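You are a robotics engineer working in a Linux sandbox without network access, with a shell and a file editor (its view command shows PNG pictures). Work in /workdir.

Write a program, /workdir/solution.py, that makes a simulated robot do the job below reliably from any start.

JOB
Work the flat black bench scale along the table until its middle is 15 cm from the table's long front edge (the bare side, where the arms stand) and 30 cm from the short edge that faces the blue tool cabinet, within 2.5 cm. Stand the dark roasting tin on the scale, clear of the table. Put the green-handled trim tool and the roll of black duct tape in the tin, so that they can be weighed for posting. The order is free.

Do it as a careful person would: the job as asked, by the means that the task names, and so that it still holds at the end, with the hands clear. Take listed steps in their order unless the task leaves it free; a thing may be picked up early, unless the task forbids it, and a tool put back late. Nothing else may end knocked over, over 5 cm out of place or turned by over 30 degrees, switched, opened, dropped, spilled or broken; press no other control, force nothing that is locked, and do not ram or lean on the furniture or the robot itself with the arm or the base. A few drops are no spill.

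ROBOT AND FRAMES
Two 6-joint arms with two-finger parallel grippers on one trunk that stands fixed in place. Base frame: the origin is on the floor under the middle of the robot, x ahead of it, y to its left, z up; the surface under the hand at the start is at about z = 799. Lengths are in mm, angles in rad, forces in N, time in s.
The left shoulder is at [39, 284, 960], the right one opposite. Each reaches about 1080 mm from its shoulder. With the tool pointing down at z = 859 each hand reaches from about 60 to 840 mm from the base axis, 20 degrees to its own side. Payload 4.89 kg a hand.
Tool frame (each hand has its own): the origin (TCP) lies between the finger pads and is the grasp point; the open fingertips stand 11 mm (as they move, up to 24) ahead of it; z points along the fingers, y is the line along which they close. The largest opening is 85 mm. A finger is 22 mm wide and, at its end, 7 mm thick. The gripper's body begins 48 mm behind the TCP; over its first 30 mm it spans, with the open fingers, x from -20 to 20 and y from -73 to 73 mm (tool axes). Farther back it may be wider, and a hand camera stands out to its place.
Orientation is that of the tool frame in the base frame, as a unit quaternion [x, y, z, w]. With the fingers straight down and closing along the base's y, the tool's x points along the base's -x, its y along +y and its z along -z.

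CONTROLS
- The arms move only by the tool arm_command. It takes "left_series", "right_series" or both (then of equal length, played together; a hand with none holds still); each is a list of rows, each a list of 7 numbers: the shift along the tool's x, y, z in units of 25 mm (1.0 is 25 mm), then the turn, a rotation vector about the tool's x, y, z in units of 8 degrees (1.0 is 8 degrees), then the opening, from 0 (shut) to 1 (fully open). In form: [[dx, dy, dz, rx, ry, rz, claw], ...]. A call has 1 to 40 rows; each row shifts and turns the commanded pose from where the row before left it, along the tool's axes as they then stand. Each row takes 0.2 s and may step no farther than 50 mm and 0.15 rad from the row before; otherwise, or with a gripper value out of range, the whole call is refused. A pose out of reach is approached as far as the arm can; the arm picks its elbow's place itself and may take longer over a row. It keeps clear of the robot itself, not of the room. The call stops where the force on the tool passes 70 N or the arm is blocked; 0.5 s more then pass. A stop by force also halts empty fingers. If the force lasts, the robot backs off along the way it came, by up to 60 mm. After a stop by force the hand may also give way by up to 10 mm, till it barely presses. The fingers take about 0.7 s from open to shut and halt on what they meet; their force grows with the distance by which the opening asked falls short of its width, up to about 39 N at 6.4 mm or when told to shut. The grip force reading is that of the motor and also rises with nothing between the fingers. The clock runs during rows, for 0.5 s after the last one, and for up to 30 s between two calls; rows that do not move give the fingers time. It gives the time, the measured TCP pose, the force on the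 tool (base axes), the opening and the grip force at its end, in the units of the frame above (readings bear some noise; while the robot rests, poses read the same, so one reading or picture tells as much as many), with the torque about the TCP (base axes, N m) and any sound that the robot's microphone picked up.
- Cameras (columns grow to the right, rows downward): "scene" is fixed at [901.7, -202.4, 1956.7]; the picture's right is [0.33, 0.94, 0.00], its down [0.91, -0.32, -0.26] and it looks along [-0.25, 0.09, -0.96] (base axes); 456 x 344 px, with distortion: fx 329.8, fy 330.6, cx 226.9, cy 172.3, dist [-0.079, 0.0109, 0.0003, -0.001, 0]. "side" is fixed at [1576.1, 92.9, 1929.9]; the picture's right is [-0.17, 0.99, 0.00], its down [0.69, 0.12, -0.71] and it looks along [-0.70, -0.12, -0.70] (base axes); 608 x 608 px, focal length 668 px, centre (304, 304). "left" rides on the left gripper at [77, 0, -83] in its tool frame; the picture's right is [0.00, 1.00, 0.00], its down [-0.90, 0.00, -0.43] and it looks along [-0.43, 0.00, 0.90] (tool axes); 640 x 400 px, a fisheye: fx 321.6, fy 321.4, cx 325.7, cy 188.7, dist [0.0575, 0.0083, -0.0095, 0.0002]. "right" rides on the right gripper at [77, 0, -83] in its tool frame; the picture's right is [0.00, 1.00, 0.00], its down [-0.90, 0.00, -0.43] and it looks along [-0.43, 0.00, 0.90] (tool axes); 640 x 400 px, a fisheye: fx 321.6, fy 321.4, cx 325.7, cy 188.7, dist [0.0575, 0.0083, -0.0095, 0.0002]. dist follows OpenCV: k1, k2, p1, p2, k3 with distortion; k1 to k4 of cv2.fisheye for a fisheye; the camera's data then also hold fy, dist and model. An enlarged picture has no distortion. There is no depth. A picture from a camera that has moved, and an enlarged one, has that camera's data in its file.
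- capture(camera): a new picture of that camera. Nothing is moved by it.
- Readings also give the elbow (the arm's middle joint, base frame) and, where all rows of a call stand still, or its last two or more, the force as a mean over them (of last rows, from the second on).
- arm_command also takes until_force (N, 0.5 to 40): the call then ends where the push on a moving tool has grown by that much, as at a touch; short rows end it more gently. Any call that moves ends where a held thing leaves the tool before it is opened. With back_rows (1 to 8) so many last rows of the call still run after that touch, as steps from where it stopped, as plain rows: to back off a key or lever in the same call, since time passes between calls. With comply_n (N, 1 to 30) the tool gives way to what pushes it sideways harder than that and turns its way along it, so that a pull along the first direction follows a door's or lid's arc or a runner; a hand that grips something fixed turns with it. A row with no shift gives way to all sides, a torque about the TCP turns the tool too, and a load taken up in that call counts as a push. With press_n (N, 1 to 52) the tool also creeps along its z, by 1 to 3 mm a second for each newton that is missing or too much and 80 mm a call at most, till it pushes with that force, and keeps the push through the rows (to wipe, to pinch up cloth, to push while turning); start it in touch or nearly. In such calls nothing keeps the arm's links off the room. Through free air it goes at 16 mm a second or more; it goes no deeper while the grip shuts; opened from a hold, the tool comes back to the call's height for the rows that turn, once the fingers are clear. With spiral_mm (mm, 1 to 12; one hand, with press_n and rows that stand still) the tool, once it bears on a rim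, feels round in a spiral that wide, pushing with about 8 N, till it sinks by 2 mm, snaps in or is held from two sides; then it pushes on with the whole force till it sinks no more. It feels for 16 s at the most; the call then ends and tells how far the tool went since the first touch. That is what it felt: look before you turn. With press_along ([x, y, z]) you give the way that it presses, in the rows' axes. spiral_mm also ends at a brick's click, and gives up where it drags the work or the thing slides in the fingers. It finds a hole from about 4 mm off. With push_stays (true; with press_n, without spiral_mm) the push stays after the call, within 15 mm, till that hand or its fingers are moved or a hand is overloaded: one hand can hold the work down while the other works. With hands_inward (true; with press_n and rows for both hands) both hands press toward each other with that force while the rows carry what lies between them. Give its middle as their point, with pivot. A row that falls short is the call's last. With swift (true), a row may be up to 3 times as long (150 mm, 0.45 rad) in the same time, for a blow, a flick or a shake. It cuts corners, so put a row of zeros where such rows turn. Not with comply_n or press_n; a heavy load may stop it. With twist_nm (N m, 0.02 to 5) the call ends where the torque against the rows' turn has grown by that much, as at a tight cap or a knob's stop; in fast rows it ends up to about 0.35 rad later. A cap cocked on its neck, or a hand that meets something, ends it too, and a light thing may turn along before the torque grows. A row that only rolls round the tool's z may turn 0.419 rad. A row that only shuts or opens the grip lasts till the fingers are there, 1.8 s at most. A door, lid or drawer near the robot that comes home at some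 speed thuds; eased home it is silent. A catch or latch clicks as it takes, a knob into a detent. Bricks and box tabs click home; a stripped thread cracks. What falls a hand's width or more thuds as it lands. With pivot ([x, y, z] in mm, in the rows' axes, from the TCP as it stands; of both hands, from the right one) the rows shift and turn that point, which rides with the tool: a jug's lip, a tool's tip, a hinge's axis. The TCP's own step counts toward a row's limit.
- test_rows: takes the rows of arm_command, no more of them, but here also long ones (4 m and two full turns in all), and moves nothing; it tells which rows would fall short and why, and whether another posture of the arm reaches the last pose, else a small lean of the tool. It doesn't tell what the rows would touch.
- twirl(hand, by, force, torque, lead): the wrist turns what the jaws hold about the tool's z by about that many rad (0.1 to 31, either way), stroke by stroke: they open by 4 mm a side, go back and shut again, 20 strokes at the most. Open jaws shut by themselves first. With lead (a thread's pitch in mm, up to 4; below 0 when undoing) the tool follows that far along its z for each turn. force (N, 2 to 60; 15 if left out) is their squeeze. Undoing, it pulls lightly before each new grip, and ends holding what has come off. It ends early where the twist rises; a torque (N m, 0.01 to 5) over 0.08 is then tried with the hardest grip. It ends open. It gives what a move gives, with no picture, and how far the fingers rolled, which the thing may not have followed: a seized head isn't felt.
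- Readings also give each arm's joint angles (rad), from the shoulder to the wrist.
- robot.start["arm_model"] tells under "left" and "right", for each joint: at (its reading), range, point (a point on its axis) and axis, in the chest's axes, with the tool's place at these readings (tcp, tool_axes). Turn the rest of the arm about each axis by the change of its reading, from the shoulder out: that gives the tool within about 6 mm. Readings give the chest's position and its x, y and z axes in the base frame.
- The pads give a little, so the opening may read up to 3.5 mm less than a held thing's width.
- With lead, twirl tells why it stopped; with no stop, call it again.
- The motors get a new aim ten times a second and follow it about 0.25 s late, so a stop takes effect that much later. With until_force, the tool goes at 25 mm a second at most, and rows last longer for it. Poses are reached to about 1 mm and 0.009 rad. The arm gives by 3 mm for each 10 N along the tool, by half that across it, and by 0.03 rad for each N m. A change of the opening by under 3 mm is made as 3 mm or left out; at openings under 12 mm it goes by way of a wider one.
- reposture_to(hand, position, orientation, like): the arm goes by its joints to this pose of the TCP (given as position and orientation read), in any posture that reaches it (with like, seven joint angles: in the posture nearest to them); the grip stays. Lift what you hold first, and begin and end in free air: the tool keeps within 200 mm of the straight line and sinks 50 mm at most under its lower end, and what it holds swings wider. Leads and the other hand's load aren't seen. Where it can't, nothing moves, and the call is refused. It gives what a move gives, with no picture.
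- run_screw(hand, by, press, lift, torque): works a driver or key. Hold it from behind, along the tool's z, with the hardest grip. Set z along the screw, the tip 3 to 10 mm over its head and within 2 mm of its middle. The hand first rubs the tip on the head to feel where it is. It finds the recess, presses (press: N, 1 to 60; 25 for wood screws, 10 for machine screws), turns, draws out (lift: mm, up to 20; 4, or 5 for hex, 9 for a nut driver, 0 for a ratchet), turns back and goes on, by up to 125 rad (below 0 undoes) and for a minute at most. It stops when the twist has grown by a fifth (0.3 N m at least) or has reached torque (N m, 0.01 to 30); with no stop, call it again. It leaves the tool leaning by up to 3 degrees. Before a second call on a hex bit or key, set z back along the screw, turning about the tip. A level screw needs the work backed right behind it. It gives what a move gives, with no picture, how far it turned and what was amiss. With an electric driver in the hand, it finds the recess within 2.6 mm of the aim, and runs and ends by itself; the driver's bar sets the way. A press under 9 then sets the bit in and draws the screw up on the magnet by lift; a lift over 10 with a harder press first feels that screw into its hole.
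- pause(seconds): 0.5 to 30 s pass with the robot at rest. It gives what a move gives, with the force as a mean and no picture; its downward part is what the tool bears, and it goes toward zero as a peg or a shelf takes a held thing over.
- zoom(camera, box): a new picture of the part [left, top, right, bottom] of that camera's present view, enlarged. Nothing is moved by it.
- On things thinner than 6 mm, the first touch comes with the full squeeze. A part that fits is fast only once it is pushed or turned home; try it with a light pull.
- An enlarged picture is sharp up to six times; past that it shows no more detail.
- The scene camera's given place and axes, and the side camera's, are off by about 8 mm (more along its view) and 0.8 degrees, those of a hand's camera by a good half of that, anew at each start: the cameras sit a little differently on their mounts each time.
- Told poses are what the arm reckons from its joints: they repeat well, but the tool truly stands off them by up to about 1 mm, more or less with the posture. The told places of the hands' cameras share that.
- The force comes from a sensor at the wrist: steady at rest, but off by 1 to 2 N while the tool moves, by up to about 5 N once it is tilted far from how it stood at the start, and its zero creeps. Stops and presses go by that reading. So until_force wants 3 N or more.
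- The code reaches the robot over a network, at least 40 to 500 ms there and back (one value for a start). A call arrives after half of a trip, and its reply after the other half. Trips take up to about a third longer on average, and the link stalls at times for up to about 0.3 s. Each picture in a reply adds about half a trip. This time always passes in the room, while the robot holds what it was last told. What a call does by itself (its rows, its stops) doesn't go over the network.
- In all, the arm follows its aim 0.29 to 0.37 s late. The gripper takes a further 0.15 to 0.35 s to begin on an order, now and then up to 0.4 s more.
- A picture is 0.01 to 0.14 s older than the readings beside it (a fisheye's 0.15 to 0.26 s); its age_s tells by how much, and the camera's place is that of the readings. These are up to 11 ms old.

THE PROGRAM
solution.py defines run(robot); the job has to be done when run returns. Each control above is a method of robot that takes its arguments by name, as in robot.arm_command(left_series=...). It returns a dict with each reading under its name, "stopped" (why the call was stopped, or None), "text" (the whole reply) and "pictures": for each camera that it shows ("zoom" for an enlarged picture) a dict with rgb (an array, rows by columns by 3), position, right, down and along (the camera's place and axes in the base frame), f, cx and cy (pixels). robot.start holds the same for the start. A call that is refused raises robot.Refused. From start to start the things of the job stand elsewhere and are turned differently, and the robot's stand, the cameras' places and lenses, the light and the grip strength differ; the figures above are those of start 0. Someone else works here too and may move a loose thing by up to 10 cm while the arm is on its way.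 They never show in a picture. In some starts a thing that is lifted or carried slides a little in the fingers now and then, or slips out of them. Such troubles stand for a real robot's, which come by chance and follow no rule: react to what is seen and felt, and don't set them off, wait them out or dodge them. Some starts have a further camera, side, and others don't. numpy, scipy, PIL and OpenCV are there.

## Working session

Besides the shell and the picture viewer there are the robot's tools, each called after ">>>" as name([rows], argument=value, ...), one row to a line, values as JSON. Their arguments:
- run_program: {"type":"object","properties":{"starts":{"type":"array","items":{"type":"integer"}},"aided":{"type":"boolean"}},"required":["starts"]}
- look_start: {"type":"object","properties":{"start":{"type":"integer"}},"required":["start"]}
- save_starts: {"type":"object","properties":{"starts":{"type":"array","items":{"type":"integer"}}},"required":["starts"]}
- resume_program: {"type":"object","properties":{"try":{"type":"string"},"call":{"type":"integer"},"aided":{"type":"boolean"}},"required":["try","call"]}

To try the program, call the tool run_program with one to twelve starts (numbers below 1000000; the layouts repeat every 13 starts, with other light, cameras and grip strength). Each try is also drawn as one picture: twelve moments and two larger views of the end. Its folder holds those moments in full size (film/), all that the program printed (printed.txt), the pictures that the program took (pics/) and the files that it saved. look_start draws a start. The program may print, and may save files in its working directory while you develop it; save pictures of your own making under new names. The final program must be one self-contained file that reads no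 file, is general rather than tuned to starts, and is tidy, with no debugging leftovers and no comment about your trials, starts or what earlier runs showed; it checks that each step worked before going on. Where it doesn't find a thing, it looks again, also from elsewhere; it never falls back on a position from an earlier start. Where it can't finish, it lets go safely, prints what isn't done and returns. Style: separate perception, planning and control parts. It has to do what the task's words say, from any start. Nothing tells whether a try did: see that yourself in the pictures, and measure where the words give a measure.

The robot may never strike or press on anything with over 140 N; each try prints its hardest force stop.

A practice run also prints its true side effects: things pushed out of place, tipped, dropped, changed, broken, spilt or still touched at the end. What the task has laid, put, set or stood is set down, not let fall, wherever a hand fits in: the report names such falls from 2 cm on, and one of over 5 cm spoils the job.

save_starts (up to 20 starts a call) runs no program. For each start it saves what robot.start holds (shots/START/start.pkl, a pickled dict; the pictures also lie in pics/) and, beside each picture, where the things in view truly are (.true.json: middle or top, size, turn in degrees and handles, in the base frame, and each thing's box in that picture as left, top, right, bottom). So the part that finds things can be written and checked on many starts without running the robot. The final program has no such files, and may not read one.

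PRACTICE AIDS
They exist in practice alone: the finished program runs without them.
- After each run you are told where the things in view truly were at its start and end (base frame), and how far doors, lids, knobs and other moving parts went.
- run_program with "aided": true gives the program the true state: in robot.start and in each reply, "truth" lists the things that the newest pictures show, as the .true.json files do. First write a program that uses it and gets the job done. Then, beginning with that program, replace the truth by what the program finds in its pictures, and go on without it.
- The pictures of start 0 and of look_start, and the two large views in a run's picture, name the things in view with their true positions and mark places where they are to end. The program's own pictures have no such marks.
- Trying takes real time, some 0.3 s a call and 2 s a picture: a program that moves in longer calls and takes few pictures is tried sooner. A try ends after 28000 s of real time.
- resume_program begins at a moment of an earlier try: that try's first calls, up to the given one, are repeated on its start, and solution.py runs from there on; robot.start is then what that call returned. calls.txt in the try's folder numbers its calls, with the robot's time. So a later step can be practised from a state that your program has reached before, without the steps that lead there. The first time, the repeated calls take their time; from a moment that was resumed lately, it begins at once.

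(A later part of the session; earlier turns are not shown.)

View /workdir/v/sc0.png

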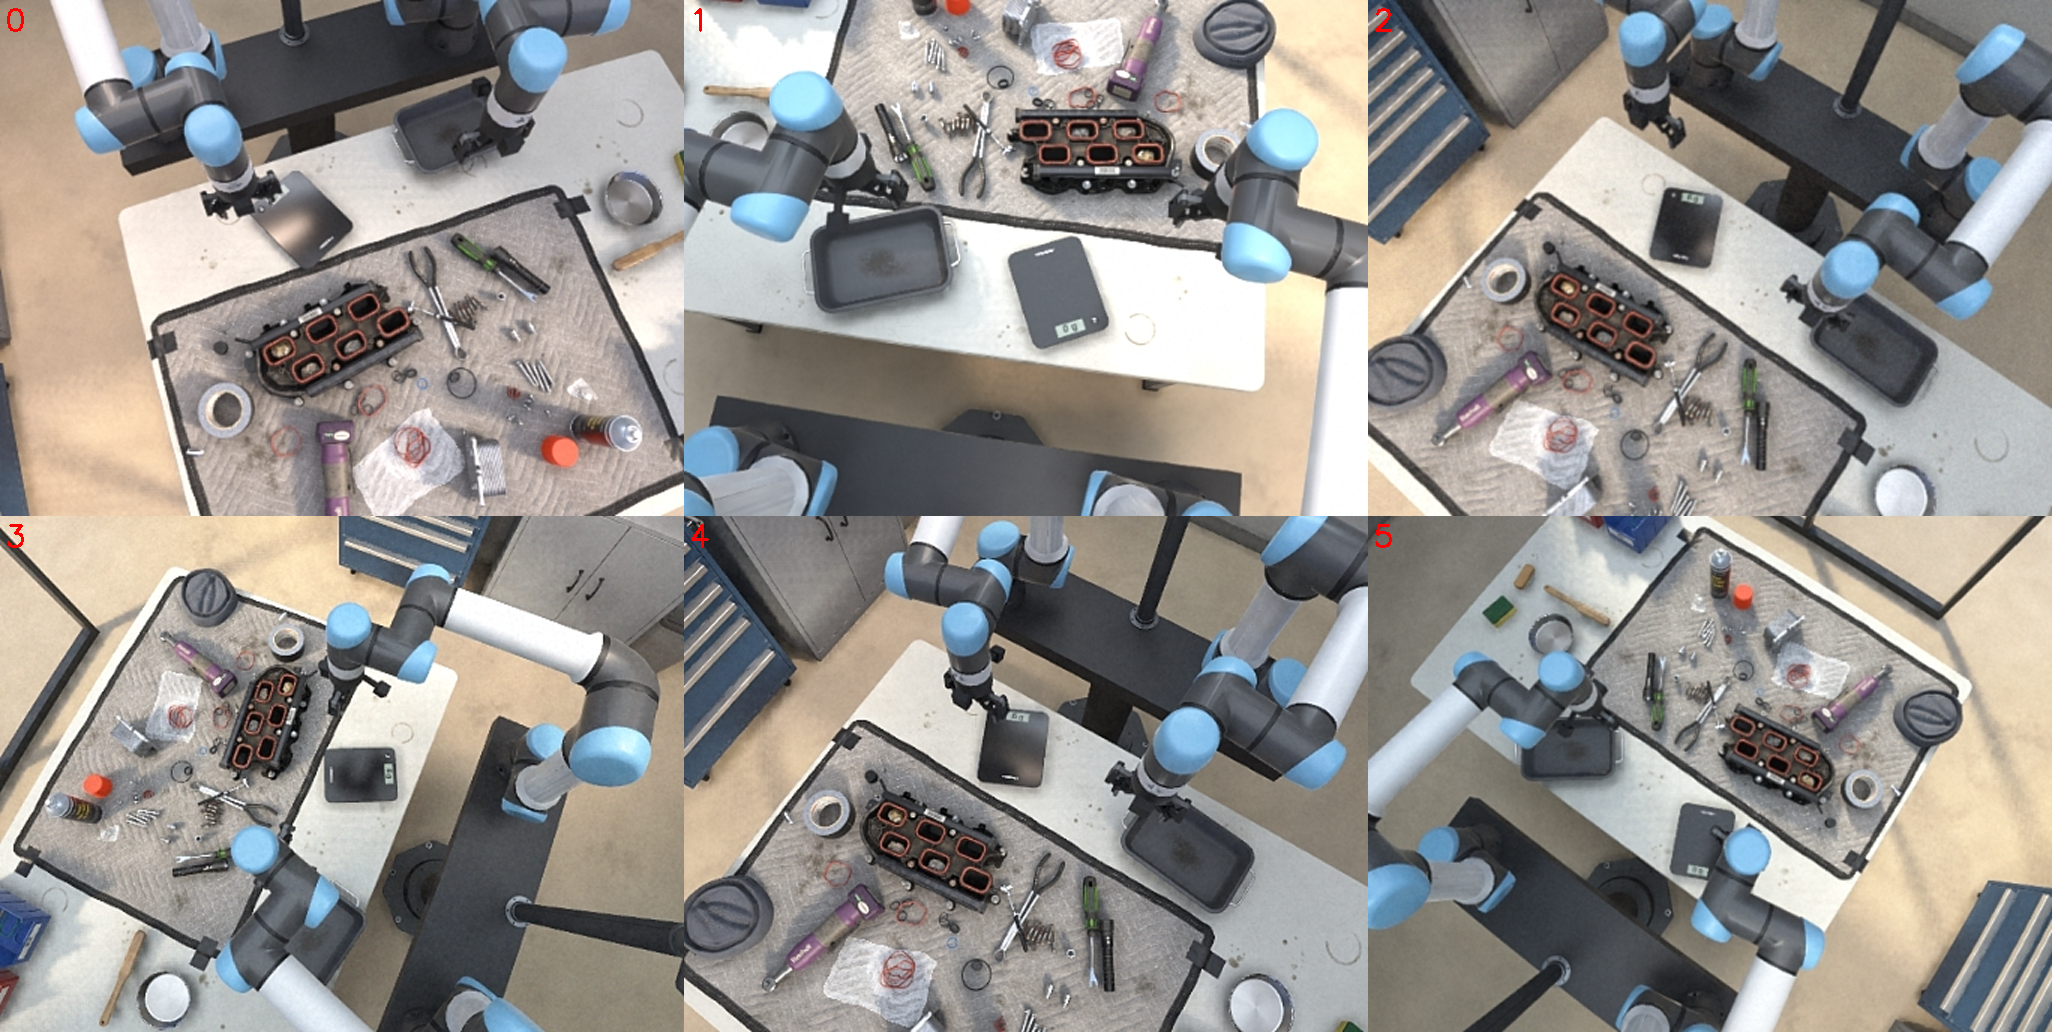

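View /workdir/v/sc1.png

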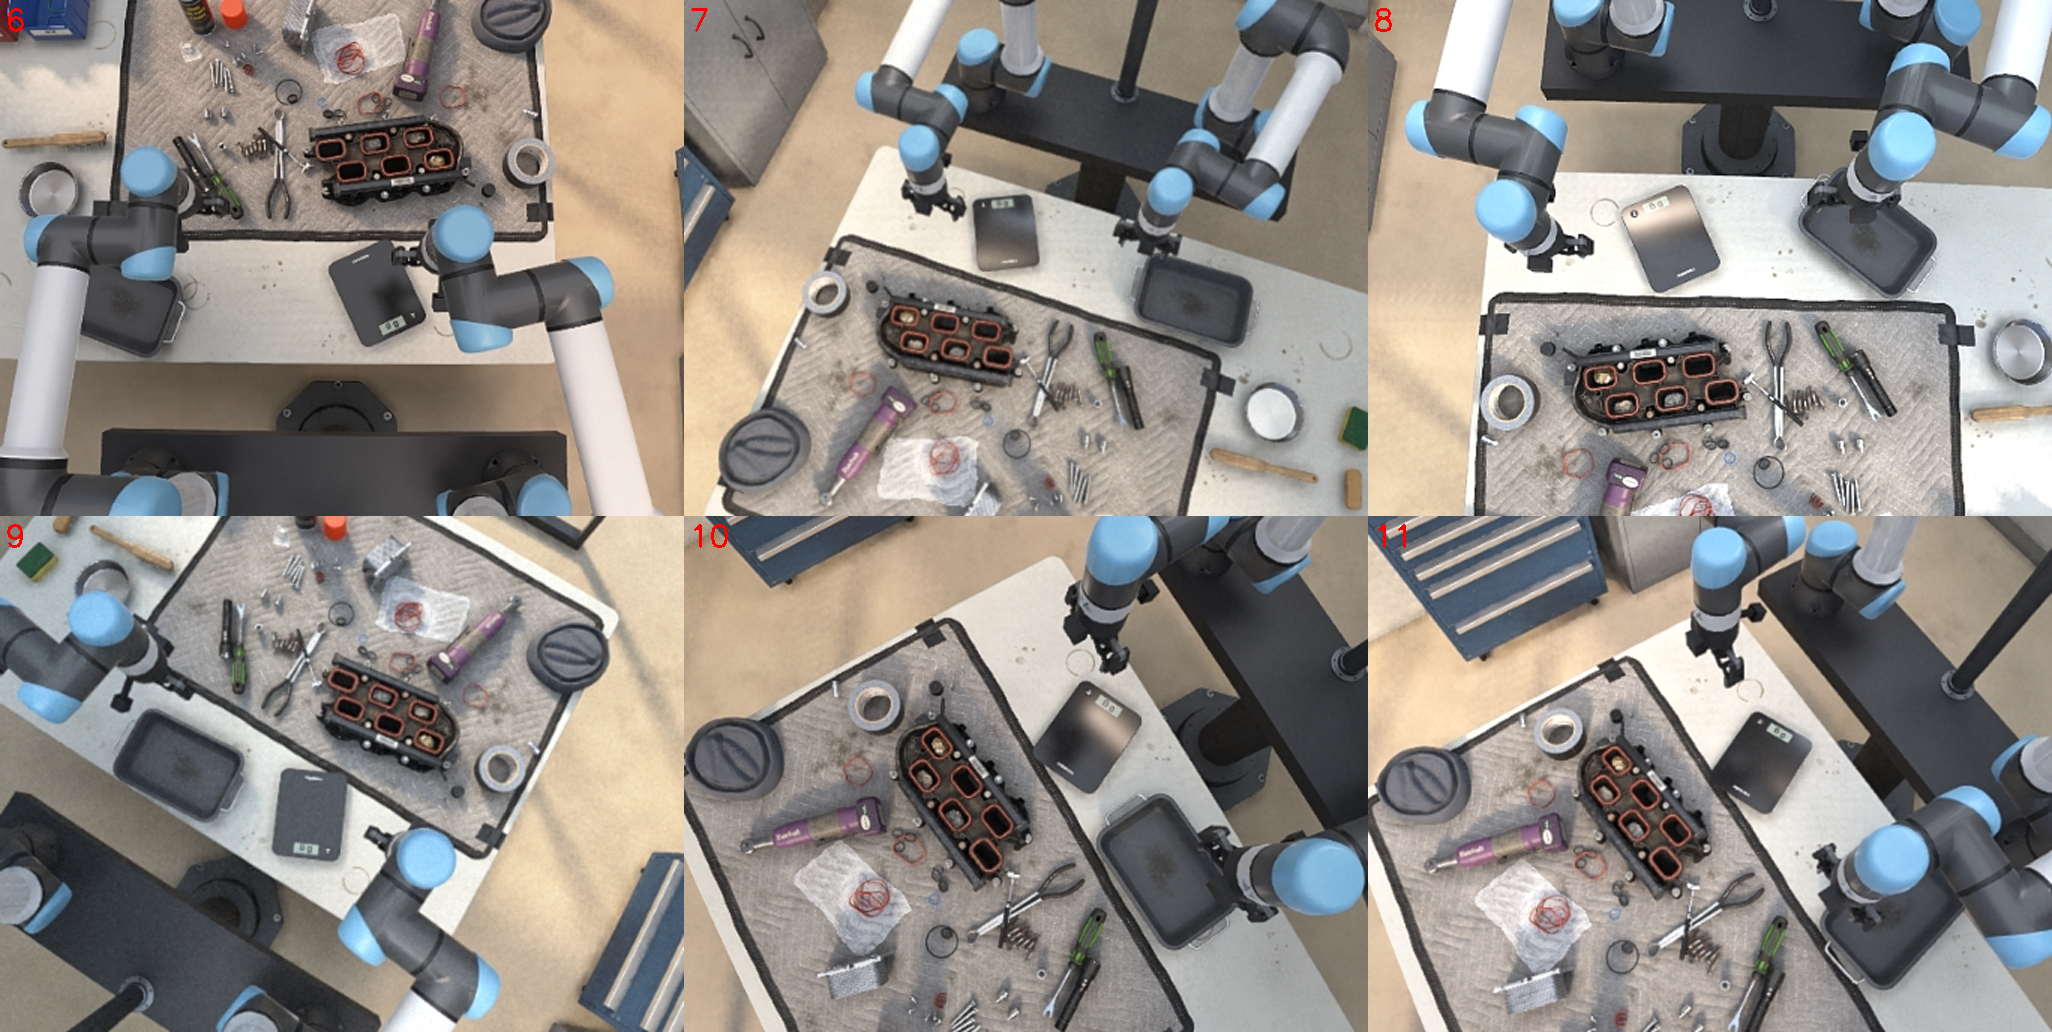

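```bash
cd /workdir; cat > lib0.py <<'E'
import numpy as np, cv2, pickle, math
from scipy.spatial.transform import Rotation as Rot

def down(yaw, lean=0.0):
    """tool pointing down; yaw 0: tool x = -base x, y = +base y"""
    R0=np.array([[-1,0,0],[0,1,0],[0,0,-1.]])
    return Rot.from_euler('z',yaw).as_matrix()@Rot.from_euler('y',-lean).as_matrix()@R0
def rows_for(p0,R0,p1,R1,claw,step=40,turn=0.13):
    rv=Rot.from_matrix(R0.T@R1).as_rotvec()
    n=max(1,int(math.ceil(max(np.linalg.norm(p1-p0)/step,np.linalg.norm(rv)/turn))))
    rows=[];R=R0
    for i in range(n):
        d=R.T@((p1-p0)/n)/25
        rows.append([*map(float,d),*map(float,rv/n/math.radians(8)),float(claw)])
        R=R@Rot.from_rotvec(rv/n).as_matrix()
    return rows
class Bot:
    def __init__(s,robot):
        s.r=robot; s.last=robot.start; s.claw={'left':1.0,'right':1.0}; s.n=0; s.truth={}
        s.note(robot.start)
    def note(s,r):
        if 'left_position' in r: s.last=r
        for t in (r.get('truth') or []): 
            s.truth[t['name']]=t
        return r
    def pose(s,h): return np.array(s.last[h+'_position'],float),Rot.from_quat(s.last[h+'_orientation']).as_matrix()
    def move(s,h,p,R=None,claw=None,step=40,turn=0.13,**kw):
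        p0,R0=s.pose(h)
        if R is None:R=R0
        if claw is not None: s.claw[h]=claw
        rows=rows_for(p0,R0,np.array(p,float),R,s.claw[h],step,turn)
        for i in range(0,len(rows),40):
            r=s.note(s.r.arm_command(**{h+'_series':rows[i:i+40]},**kw))
            if r['stopped']: break
        print('move',h,np.round(p),'->',r[h+'_position'],'F',r[h+'_force'],'T',r[h+'_ft_torque'],'w',r[h+'_width'],'ff',r[h+'_finger_force'],'stop',r['stopped'],'t',r['t'],list(r.get('pictures',{})))
        return r
    def grip(s,h,claw,n=1):
        s.claw[h]=claw
        r=s.note(s.r.arm_command(**{h+'_series':[[0,0,0,0,0,0,claw]]*n}))
        print('grip',h,claw,r[h+'_position'],'F',r[h+'_force'],'T',r[h+'_ft_torque'],'w',r[h+'_width'],'ff',r[h+'_finger_force'],'stop',r['stopped'])
        return r
    def save(s,name,r):
        pickle.dump(r,open(name+'.pkl','wb'))
E
cat lib0.py > solution.py; cat >> solution.py <<'E'
def run(robot):
    b=Bot(robot)
    print(type(robot.start.get('truth')), list(robot.start.keys()))
    print([m for m in dir(robot) if not m.startswith('_')])
    r=b.move('left',[450,300,1020],down(0))
    print(r['text'])
    r=robot.capture(camera='left'); print(r['text']); print(list(r.keys())); b.save('tin0',r)
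    b.move('left',[330,300,960],down(0))
    r=robot.capture(camera='left'); b.save('tin1',r)
    r=robot.zoom(camera='left',box=[100,0,540,275]); b.save('tin1z',r); print(r['text']); print({k:(v.shape if k=='rgb' else v) for k,v in r['pictures']['zoom'].items()})
    b.move('left',[720,240,960],down(0))
    r=robot.capture(camera='left'); b.save('tool',r)
    r=robot.zoom(camera='left',box=[170,50,470,300]); b.save('toolz',r)
    b.move('right',[420,-150,1000],down(0))
    r=robot.capture(camera='right'); b.save('scale',r)
    b.move('right',[300,-480,1050],down(0))
    r=robot.capture(camera='right'); b.save('corner',r)
    b.move('right',[790,-450,980],down(0))
    r=robot.capture(camera='right'); b.save('tape',r)
    r=robot.zoom(camera='side',box=[390,240,570,350]); b.save('sidetin',r);print({k:(v.shape if k=='rgb' else v) for k,v in r['pictures']['zoom'].items()})
    r=robot.zoom(camera='side',box=[225,250,345,360]); b.save('sidescale',r)
    r=robot.zoom(camera='side',box=[400,360,520,480]); b.save('sidetool',r)
    r=robot.zoom(camera='scene',box=[0,0,456,344]); b.save('scenez',r);print({k:(v.shape if k=='rgb' else v) for k,v in r['pictures']['zoom'].items()})
    p,R=b.pose('right')
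    for tgt in ([900,-500,830],[943,-500,830],[980,-500,830],[900,-500,950],[943,-500,950]):
        rr=robot.test_rows(right_series=rows_for(p,R,np.array(tgt,float),R,1.0)); print(tgt,rr['text'],[k for k in rr])
E
```

```text
(no output)
```

>>> run_program(starts=[0], aided=true)

```text
start 0: the program ran to its end; ended at 17 s after 23 calls; force stops 0; side effects: none; picture: runs/002_start0/film.png
truly, at the start (base frame, mm): bench scale middle [463.0, -154.0, 806.0], turned -65.0 degrees; bare table strip top [425.0, 200.0, 797.0], turned -90.0 degrees; roasting tin middle [362.0, 302.0, 822.0], turned -86.0 degrees; bench scale pan top [479.0, -146.0, 815.0], turned -65.0 degrees; trim clip tool middle [736.0, 248.0, 813.0], turned -90.0 degrees; duct tape roll middle [843.0, -449.0, 824.0], turned -90.0 degrees; bench scale tare button middle [408.0, -240.0, 816.0], slid to -0.0 (shut 0.0, open 2.0); near third captive bolt middle [700.0, -270.0, 842.0], slid to -0.0 (shut 0.0, open 10.0); near second captive bolt middle [684.0, -168.0, 842.0], slid to -0.0 (shut 0.0, open 10.0); rail bolt middle [735.0, -255.0, 853.0], turned -90.0 degrees; rail bolt middle [720.0, -148.0, 853.0], turned -90.0 degrees; port gasket middle [747.0, -193.0, 869.0], turned -90.0 degrees; port gasket middle [762.0, -295.0, 869.0], turned -90.0 degrees; near right captive bolt middle [742.0, -366.0, 849.0], slid to -0.0 (shut 0.0, open 10.0); oil-stained paper wad middle [752.0, -293.0, 832.0]; port gasket middle [731.0, -88.0, 869.0], turned -90.0 degrees
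truly, at the end (base frame, mm): bench scale middle [463.0, -154.0, 806.0], turned -65.0 degrees; bare table strip top [425.0, 200.0, 797.0], turned -90.0 degrees; roasting tin middle [362.0, 302.0, 822.0], turned -86.0 degrees; bench scale pan top [479.0, -146.0, 815.0], turned -65.0 degrees; trim clip tool middle [736.0, 248.0, 813.0], turned -90.0 degrees; duct tape roll middle [843.0, -449.0, 824.0], turned -90.0 degrees; flashlight button middle [741.0, 293.0, 834.0], slid to -0.0 (shut 0.0, open 2.0); flashlight middle [756.0, 302.0, 817.0], turned -58.0 degrees; near right captive bolt middle [742.0, -366.0, 849.0], slid to -0.0 (shut 0.0, open 10.0); 13 mm hex socket middle [807.0, 233.0, 813.0], turned 110.0 degrees; star-drive screw middle [803.0, 188.0, 806.0], turned -152.0 degrees; star-drive screw middle [792.0, 171.0, 806.0], turned -163.0 degrees; dust cap middle [704.0, -428.0, 811.0], turned -90.0 degrees; port gasket middle [762.0, -295.0, 869.0], turned -90.0 degrees; rusty hex screw middle [799.0, 161.0, 806.0], turned -172.0 degrees; rusty hex screw middle [807.0, 152.0, 806.0], turned -171.0 degrees
truly, parts that move: bench scale tare button slides from 0 (shut) to 2 (open) mm: -0 at the start, -0 to -0 on the way, -0 at the end; near third captive bolt slides from 0 (shut) to 10 (open) mm: -0 at the start, -0 to -0 on the way, -0 at the end; near second captive bolt slides from 0 (shut) to 10 (open) mm: -0 at the start, -0 to -0 on the way, -0 at the end; near right captive bolt slides from 0 (shut) to 10 (open) mm: -0 at the start, -0 to -0 on the way, -0 at the end; lockout tail cap turns from 0 (shut) to 90 (open) degrees: 0 at the start, 0 to 0 on the way, 0 at the end; flashlight button slides from 0 (shut) to 2 (open) mm: -0 at the start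, -0 to -0 on the way, -0 at the end
1.859, 1.775, 1.571, 0.066]
right_elbow: [24.0, -415.0, 1383.1]
left joints allow a turn about the tool's z of: [2.967, -2.967]
chest position: [-0.0, -0.1, 959.8]
chest axes: [[1.0, 0.0001, 0.0], [-0.0001, 1.0, 0.0], [0.0, 0.0, 1.0]]
taken
['stopped', 'text', 'taken', 'truth', 'pictures']
move left [330 300 960] -> [329.9, 300.3, 960.5] F [0.8, 0.5, 0.0] T [-0.06, 0.11, 0.0] w 85.0 ff 0.1 stop None t 3.5 []
1.12 times; it has an f, cx and cy of its own
{'position': array([ 253.6,  299.9, 1044.3]), 'right': array([-6.e-04,  1.e+00,  8.e-04]), 'down': array([9.027e-01, 1.000e-04, 4.302e-01]), 'along': array([ 4.302e-01,  9.000e-04, -9.027e-01]), 'f': 360.1, 'cx': 331.1, 'cy': 400.9, 'age_s': 0.234, 'rgb': (640, 640, 3)}
move left [720 240 960] -> [720.2, 239.7, 958.6] F [-0.2, 0.2, -0.1] T [-0.01, 0.0, -0.01] w 85.0 ff 0.1 stop None t 6.8 []
move right [ 420 -150 1000] -> [419.2, -150.1, 999.6] F [0.2, -0.8, 0.8] T [0.13, 0.04, 0.01] w 85.0 ff 0.1 stop None t 8.7 []
move right [ 300 -480 1050] -> [301.8, -480.2, 1048.7] F [0.0, 0.5, 0.3] T [-0.1, 0.02, 0.01] w 85.0 ff 0.0 stop None t 11.4 []
move right [ 790 -450  980] -> [788.9, -448.9, 978.7] F [-0.3, -1.1, -0.1] T [0.14, -0.05, 0.01] w 85.0 ff 0.0 stop None t 15.1 []
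{'position': array([1576.1,   92.9, 1929.9]), 'right': array([-0.1676,  0.9859,  0.    ]), 'down': array([ 0.6897,  0.1172, -0.7145]), 'along': array([-0.7044, -0.1197, -0.6996]), 'f': 2258.1, 'cx': -290.5, 'cy': 334.4, 'age_s': 0.038, 'rgb': (608, 608, 3)}
{'position': array([ 901.7, -202.4, 1956.7]), 'right': array([0.3333, 0.9428, 0.    ]), 'down': array([ 0.9093, -0.3214, -0.2642]), 'along': array([-0.2491,  0.088 , -0.9645]), 'f': 310.1, 'cx': 226.0, 'cy': 173.8, 'age_s': 0.054, 'rgb': (347, 456, 3)}
[900, -500, 830] every row is in reach ['stopped', 'text', 'every row is in reach', 'truth', 'pictures']
[943, -500, 830] every row is in reach ['stopped', 'text', 'every row is in reach', 'truth', 'pictures']
[980, -500, 830] right hand would fall short: row 7 (row 7: joint 3 at its end (1 is at the shoulder); short by 5.0 mm and 0.0 rad; no clear posture reaches the last pose from here; it does with the tool turned by [0.0, -0.262, 0.0] rad about the base axes) ['stopped', 'text', 'right hand would fall short', 'truth', 'pictures']
[900, -500, 950] every row is in reach ['stopped', 'text', 'every row is in reach', 'truth', 'pictures']
[943, -500, 950] every row is in reach ['stopped', 'text', 'every row is in reach', 'truth', 'pictures']
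```

```bash
cd /workdir; ls runs/002_start0 runs/002_start0/*/; head -c 2500 runs/002_start0/printed.txt; cat runs/002_start0/calls.txt | cut -c1-200; ls
```

```text
runs/002_start0:
calls.txt
corner.pkl
film
film.png
pics
printed.txt
scale.pkl
scenez.pkl
sidescale.pkl
sidetin.pkl
sidetool.pkl
solution.py
tape.pkl
tin0.pkl
tin1.pkl
tin1z.pkl
tool.pkl
toolz.pkl

runs/002_start0/film/:
00_0s.png
01_0s.png
02_7s.png
03_7s.png
04_7s.png
05_7s.png
06_15s.png
07_15s.png
08_15s.png
09_15s.png
10_17s.png
11_17s.png

runs/002_start0/pics/:
000_left.json
000_left.png
000_right.json
000_right.png
000_scene.json
000_scene.png
000_side.json
000_side.png
002_left.json
002_left.png
004_left.json
004_left.png
005_zoom.json
005_zoom.png
008_left.json
008_left.png
009_zoom.json
009_zoom.png
011_right.json
011_right.png
013_right.json
013_right.png
016_right.json
016_right.png
017_zoom.json
017_zoom.png
018_zoom.json
018_zoom.png
019_zoom.json
019_zoom.png
020_zoom.json
020_zoom.png
<class 'list'> ['stopped', 'text', 't', 'left_position', 'left_orientation', 'left_force', 'left_ft_torque', 'left_width', 'left_finger_force', 'left_joint angles', 'left_elbow', 'right_position', 'right_orientation', 'right_force', 'right_ft_torque', 'right_width', 'right_finger_force', 'right_joint angles', 'right_elbow', 'chest position', 'chest axes', 'truth', 'pictures', 'arm_model']
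['Refused', 'start']
move left [ 450  300 1020] -> [449.7, 300.6, 1019.5] F [0.1, 0.5, 0.1] T [-0.05, 0.01, 0.02] w 85.0 ff 0.0 stop None t 1.7 []
t: 1.7
left_position: [449.7, 300.6, 1019.5]
left_orientation: [0.0, 1.0, -0.001, 0.001]
left_force: [0.1, 0.5, 0.1]
left_ft_torque: [-0.05, 0.01, 0.02]
left_width: 85.0
left_finger_force: 0.0
left_joint angles: [-0.038, -0.215, 0.0, 2.079, 1.866, 1.569, -0.038]
left_elbow: [-29.9, 409.1, 1375.0]
right_position: [498.4, -257.0, 1061.9]
right_orientation: [0.0, 1.0, 0.0, 0.0]
right_force: [0.2, 0.2, 0.1]
right_ft_torque: [-0.04, 0.04, 0.0]
right_width: 85.0
right_finger_force: 0.0
right_joint angles: [0.065, -0.084, 0.0, 1.859, 1.775, 1.571, 0.066]
right_elbow: [24.0, -415.0, 1383.1]
left joints allow a turn about the tool's z of: [2.967, -2.967]
chest position: [-0.0, -0.1, 959.8]
chest axes: [[1.0, 0.0001, 0.0], [-0.0001, 1.0, 0.0], [0.0, 0.0, 1.0]]
taken
['stopped', 'text', 'taken', 'truth', 'pictures']
move left [330 300 960] -> [329.9, 300.3, 960.5] F [0.8, 0.5, 0.0] T [-0.06, 0.11, 0.0] w 85.0 ff 0.1 stop None t 3.5 []
1.12 times; it has an f, cx and cy of its own
{'position': array([ 253.6,  299.9, 1044.3]), 'right': array([-6.e-04,  1.e+00,  8.e-04]), 'down': array([9.027e-01, 1.000e-04, 4.302e-01]), 'along': array([ 4.302e-01,  9.000e-04, -9.027e-01]), 'f': 360.1, 'cx': 331.1, 'cy': 400.9, 'age_s': 0.234, 'rgb': (640, 640, 3)}
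move left [720 240 960] -> [720.2, 239.7, 958.6] F [-0.2, 0.2, -0.1] T [-0.01, 0.0, -0.01] w 85.0 ff 0.1 stop None t 6.8 []
move right [ 420 -150 1000] -> [419.2, -150.1, 999.6] F [0.2, -0.8, 0.8] T [0.13, 0.04, 0.01] w 85.0 ff 0.1 stop None t 8.7 []
move right [ 300 -480 1050] -> [301.8, -480.2, 1048.7] F [0.0, 0.5, 0.3] T [-0.1, 0.02, 0.01] w 85.0 ff 0.0 stop None t 11.4 []
move right [ 790 -450  980] -> [788.9, -448.9, 978.7] F [-0.3, -1.1, -0.1] T [0.14, -0.05, 0.01] w 85.0 ff 0.0 stop None t 15.1 []
{'position': array([1576.1,   92.9, 1929.9]), 'right': array([-0.1676,  0.9859,  0.    ]), 'down': array([ 0.6897,  0.1172, -0.7145]), 'along': array([-0.7044, -0.1197, -0.6996]), 'f': 2258.1, 'cx1 1.7 s arm_command
2 1.9 s capture
3 3.5 s arm_command
4 3.6 s capture
5 3.8 s zoom
6 6.8 s arm_command
7 6.9 s capture
8 7.1 s zoom
9 8.7 s arm_command
10 8.8 s capture
11 11.4 s arm_command
12 11.6 s capture
13 15.1 s arm_command
14 15.3 s capture
15 15.4 s zoom
16 15.6 s zoom
17 15.8 s zoom
18 16.0 s zoom
19 16.2 s test_rows
20 16.3 s test_rows
21 16.4 s test_rows
22 16.5 s test_rows
23 16.6 s test_rows
lib0.py
ov.py
pics
runs
shots
solution.py
start0
v
```

```bash
cd /workdir; cat > mont.py <<'E'
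import sys,cv2,numpy as np
out,cols,*fs=sys.argv[1:]; cols=int(cols)
ims=[cv2.imread(f) for f in fs]
W=max(i.shape[1] for i in ims)
rows=[]
for k in range(0,len(ims),cols):
    r=ims[k:k+cols]; H=max(i.shape[0] for i in r)
    c=np.zeros((H,W*cols,3),np.uint8)
    for j,i in enumerate(r):
        c[:i.shape[0],j*W:j*W+i.shape[1]]=i
        cv2.putText(c,fs[k+j].split('/')[-1],(j*W+3,14),0,0.5,(0,0,255),1)
    rows.append(c)
cv2.imwrite(out,np.vstack(rows))
E
P=runs/002_start0/pics; python3 mont.py v/a.png 3 $P/002_left.png $P/004_left.png $P/008_left.png $P/011_right.png $P/013_right.png $P/016_right.png; python3 mont.py v/b.png 3 $P/005_zoom.png $P/009_zoom.png $P/017_zoom.png $P/018_zoom.png $P/019_zoom.png
```

```text
(no output)
```

View /workdir/v/a.png

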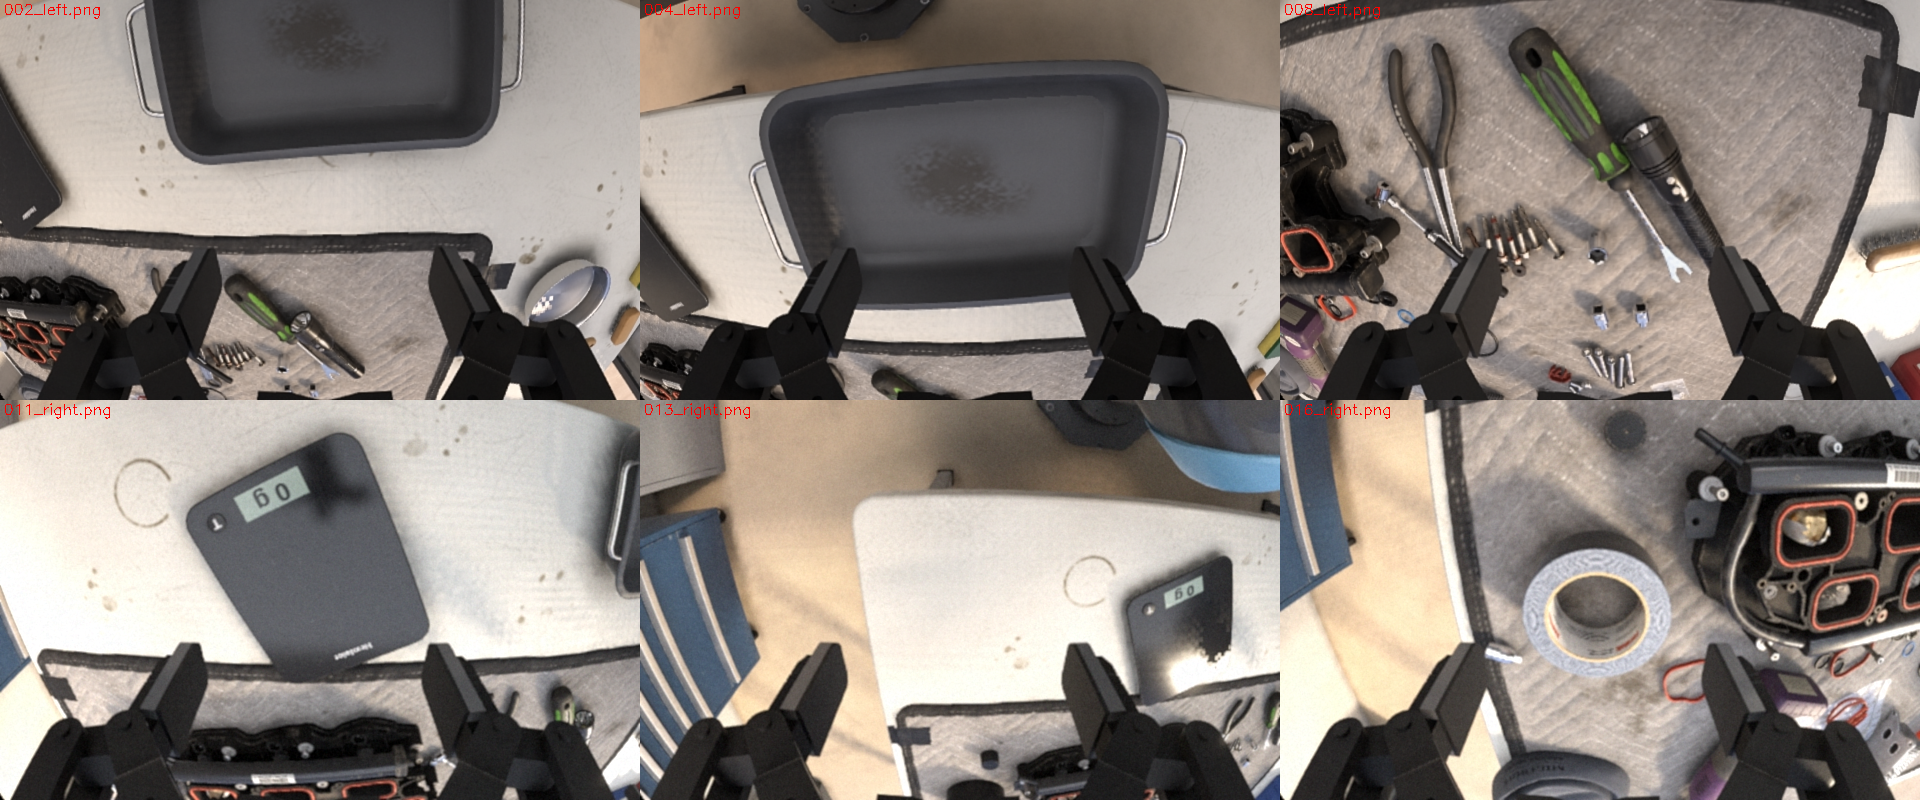

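View /workdir/v/b.png

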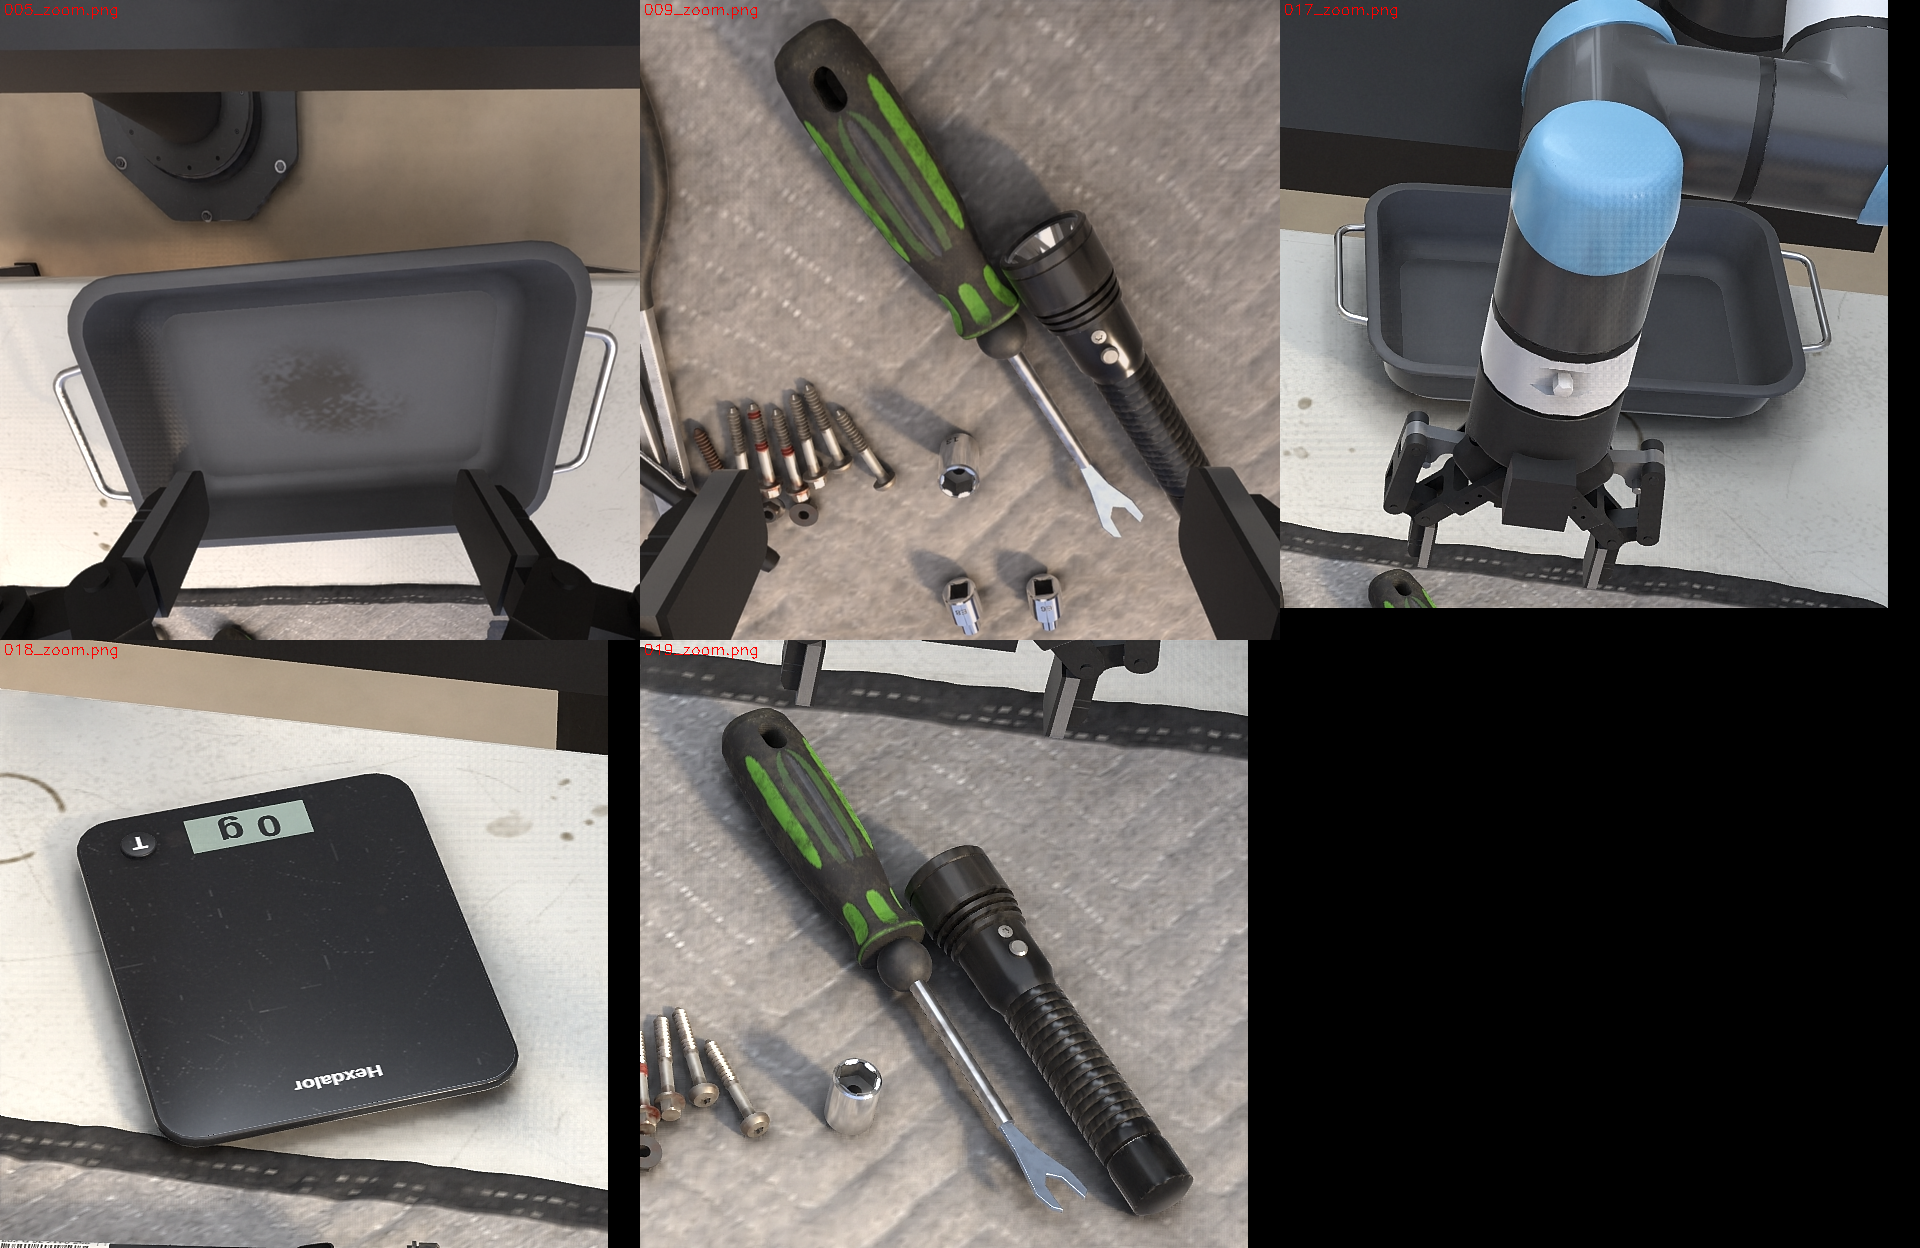

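```bash
cd /workdir; cat > cam0.py <<'E'
import numpy as np, cv2, json, pickle
def load(path):
    d=json.load(open(path.replace('.png','.json')))
    d['rgb']=cv2.imread(path)[:,:,::-1].copy()
    for k in('position','right','down','along'): d[k]=np.array(d[k],float)
    return d
def project(c,P):
    d=np.asarray(P,float)-c['position']
    x,y,z=d@c['right'],d@c['down'],d@c['along']
    m=c.get('model')
    if m=='fisheye':
        r=np.hypot(x,y)+1e-9; th=np.arctan2(r,z); k=c['dist']; t2=th*th
        s=th*(1+t2*(k[0]+t2*(k[1]+t2*(k[2]+t2*k[3]))))/r
        u,v=x*s,y*s
    else:
        u,v=x/z,y/z
        if m=='radial':
            k1,k2,p1,p2,k3=c['dist']; r2=u*u+v*v; g=1+r2*(k1+r2*(k2+r2*k3))
            u,v=u*g+2*p1*u*v+p2*(r2+2*u*u), v*g+p1*(r2+2*v*v)+2*p2*u*v
    return np.stack([c['cx']+c['f']*u,c['cy']+c.get('fy',c['f'])*v],-1)
def ortho(c,ctr,yaw,half,z,res,grid=0):
    a=np.arange(-half[0],half[0]+1e-6,res); b=np.arange(-half[1],half[1]+1e-6,res)
    A,B=np.meshgrid(a,b,indexing='ij')
    cs,sn=np.cos(yaw),np.sin(yaw)
    P=np.stack([ctr[0]+A*cs-B*sn,ctr[1]+A*sn+B*cs,np.full_like(A,z)],-1)
    uv=project(c,P).astype(np.float32)
    im=cv2.remap(c['rgb'],uv[...,0],uv[...,1],cv2.INTER_CUBIC)[:,:,::-1].copy()
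    if grid:
        o=im.copy()
        for i,x in enumerate(a):
            if abs(x/grid-round(x/grid))<1e-6:
                cv2.line(o,(0,i),(im.shape[1],i),(0,255,255) if abs(x)>1e-6 else (0,0,255),1); cv2.putText(im,'%d'%round(x),(0,i),0,0.35,(0,0,255),1);cv2.putText(o,'%d'%round(x),(0,i),0,0.35,(0,0,255),1)
        for j,y in enumerate(b):
            if abs(y/grid-round(y/grid))<1e-6:
                cv2.line(o,(j,0),(j,im.shape[0]),(0,255,255) if abs(y)>1e-6 else (0,0,255),1); cv2.putText(im,'%d'%round(y),(j,10),0,0.35,(0,0,255),1);cv2.putText(o,'%d'%round(y),(j,10),0,0.35,(0,0,255),1)
        im=cv2.addWeighted(im,0.75,o,0.25,0)
    return im
E
python3 - <<'E'
from cam0 import *
P='runs/002_start0/pics/'
r=np.radians
cv2.imwrite('v/1.png',ortho(load(P+'005_zoom.png'),(362,302),r(4),(130,200),847,0.5,20))
cv2.imwrite('v/2.png',ortho(load(P+'005_zoom.png'),(362,302),r(4),(130,200),799,0.5,20))
cv2.imwrite('v/3.png',ortho(load(P+'009_zoom.png'),(736,248),r(-58),(60,160),815,0.4,20))
cv2.imwrite('v/4.png',ortho(load(P+'011_right.png'),(463,-154),r(25),(130,110),815,0.5,20))
cv2.imwrite('v/5.png',ortho(load(P+'016_right.png'),(843,-449),0,(100,100),849,0.4,20))
E
python3 mont.py v/a.png 2 v/1.png v/2.png v/3.png v/4.png v/5.png
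```

```text
(no output)
```

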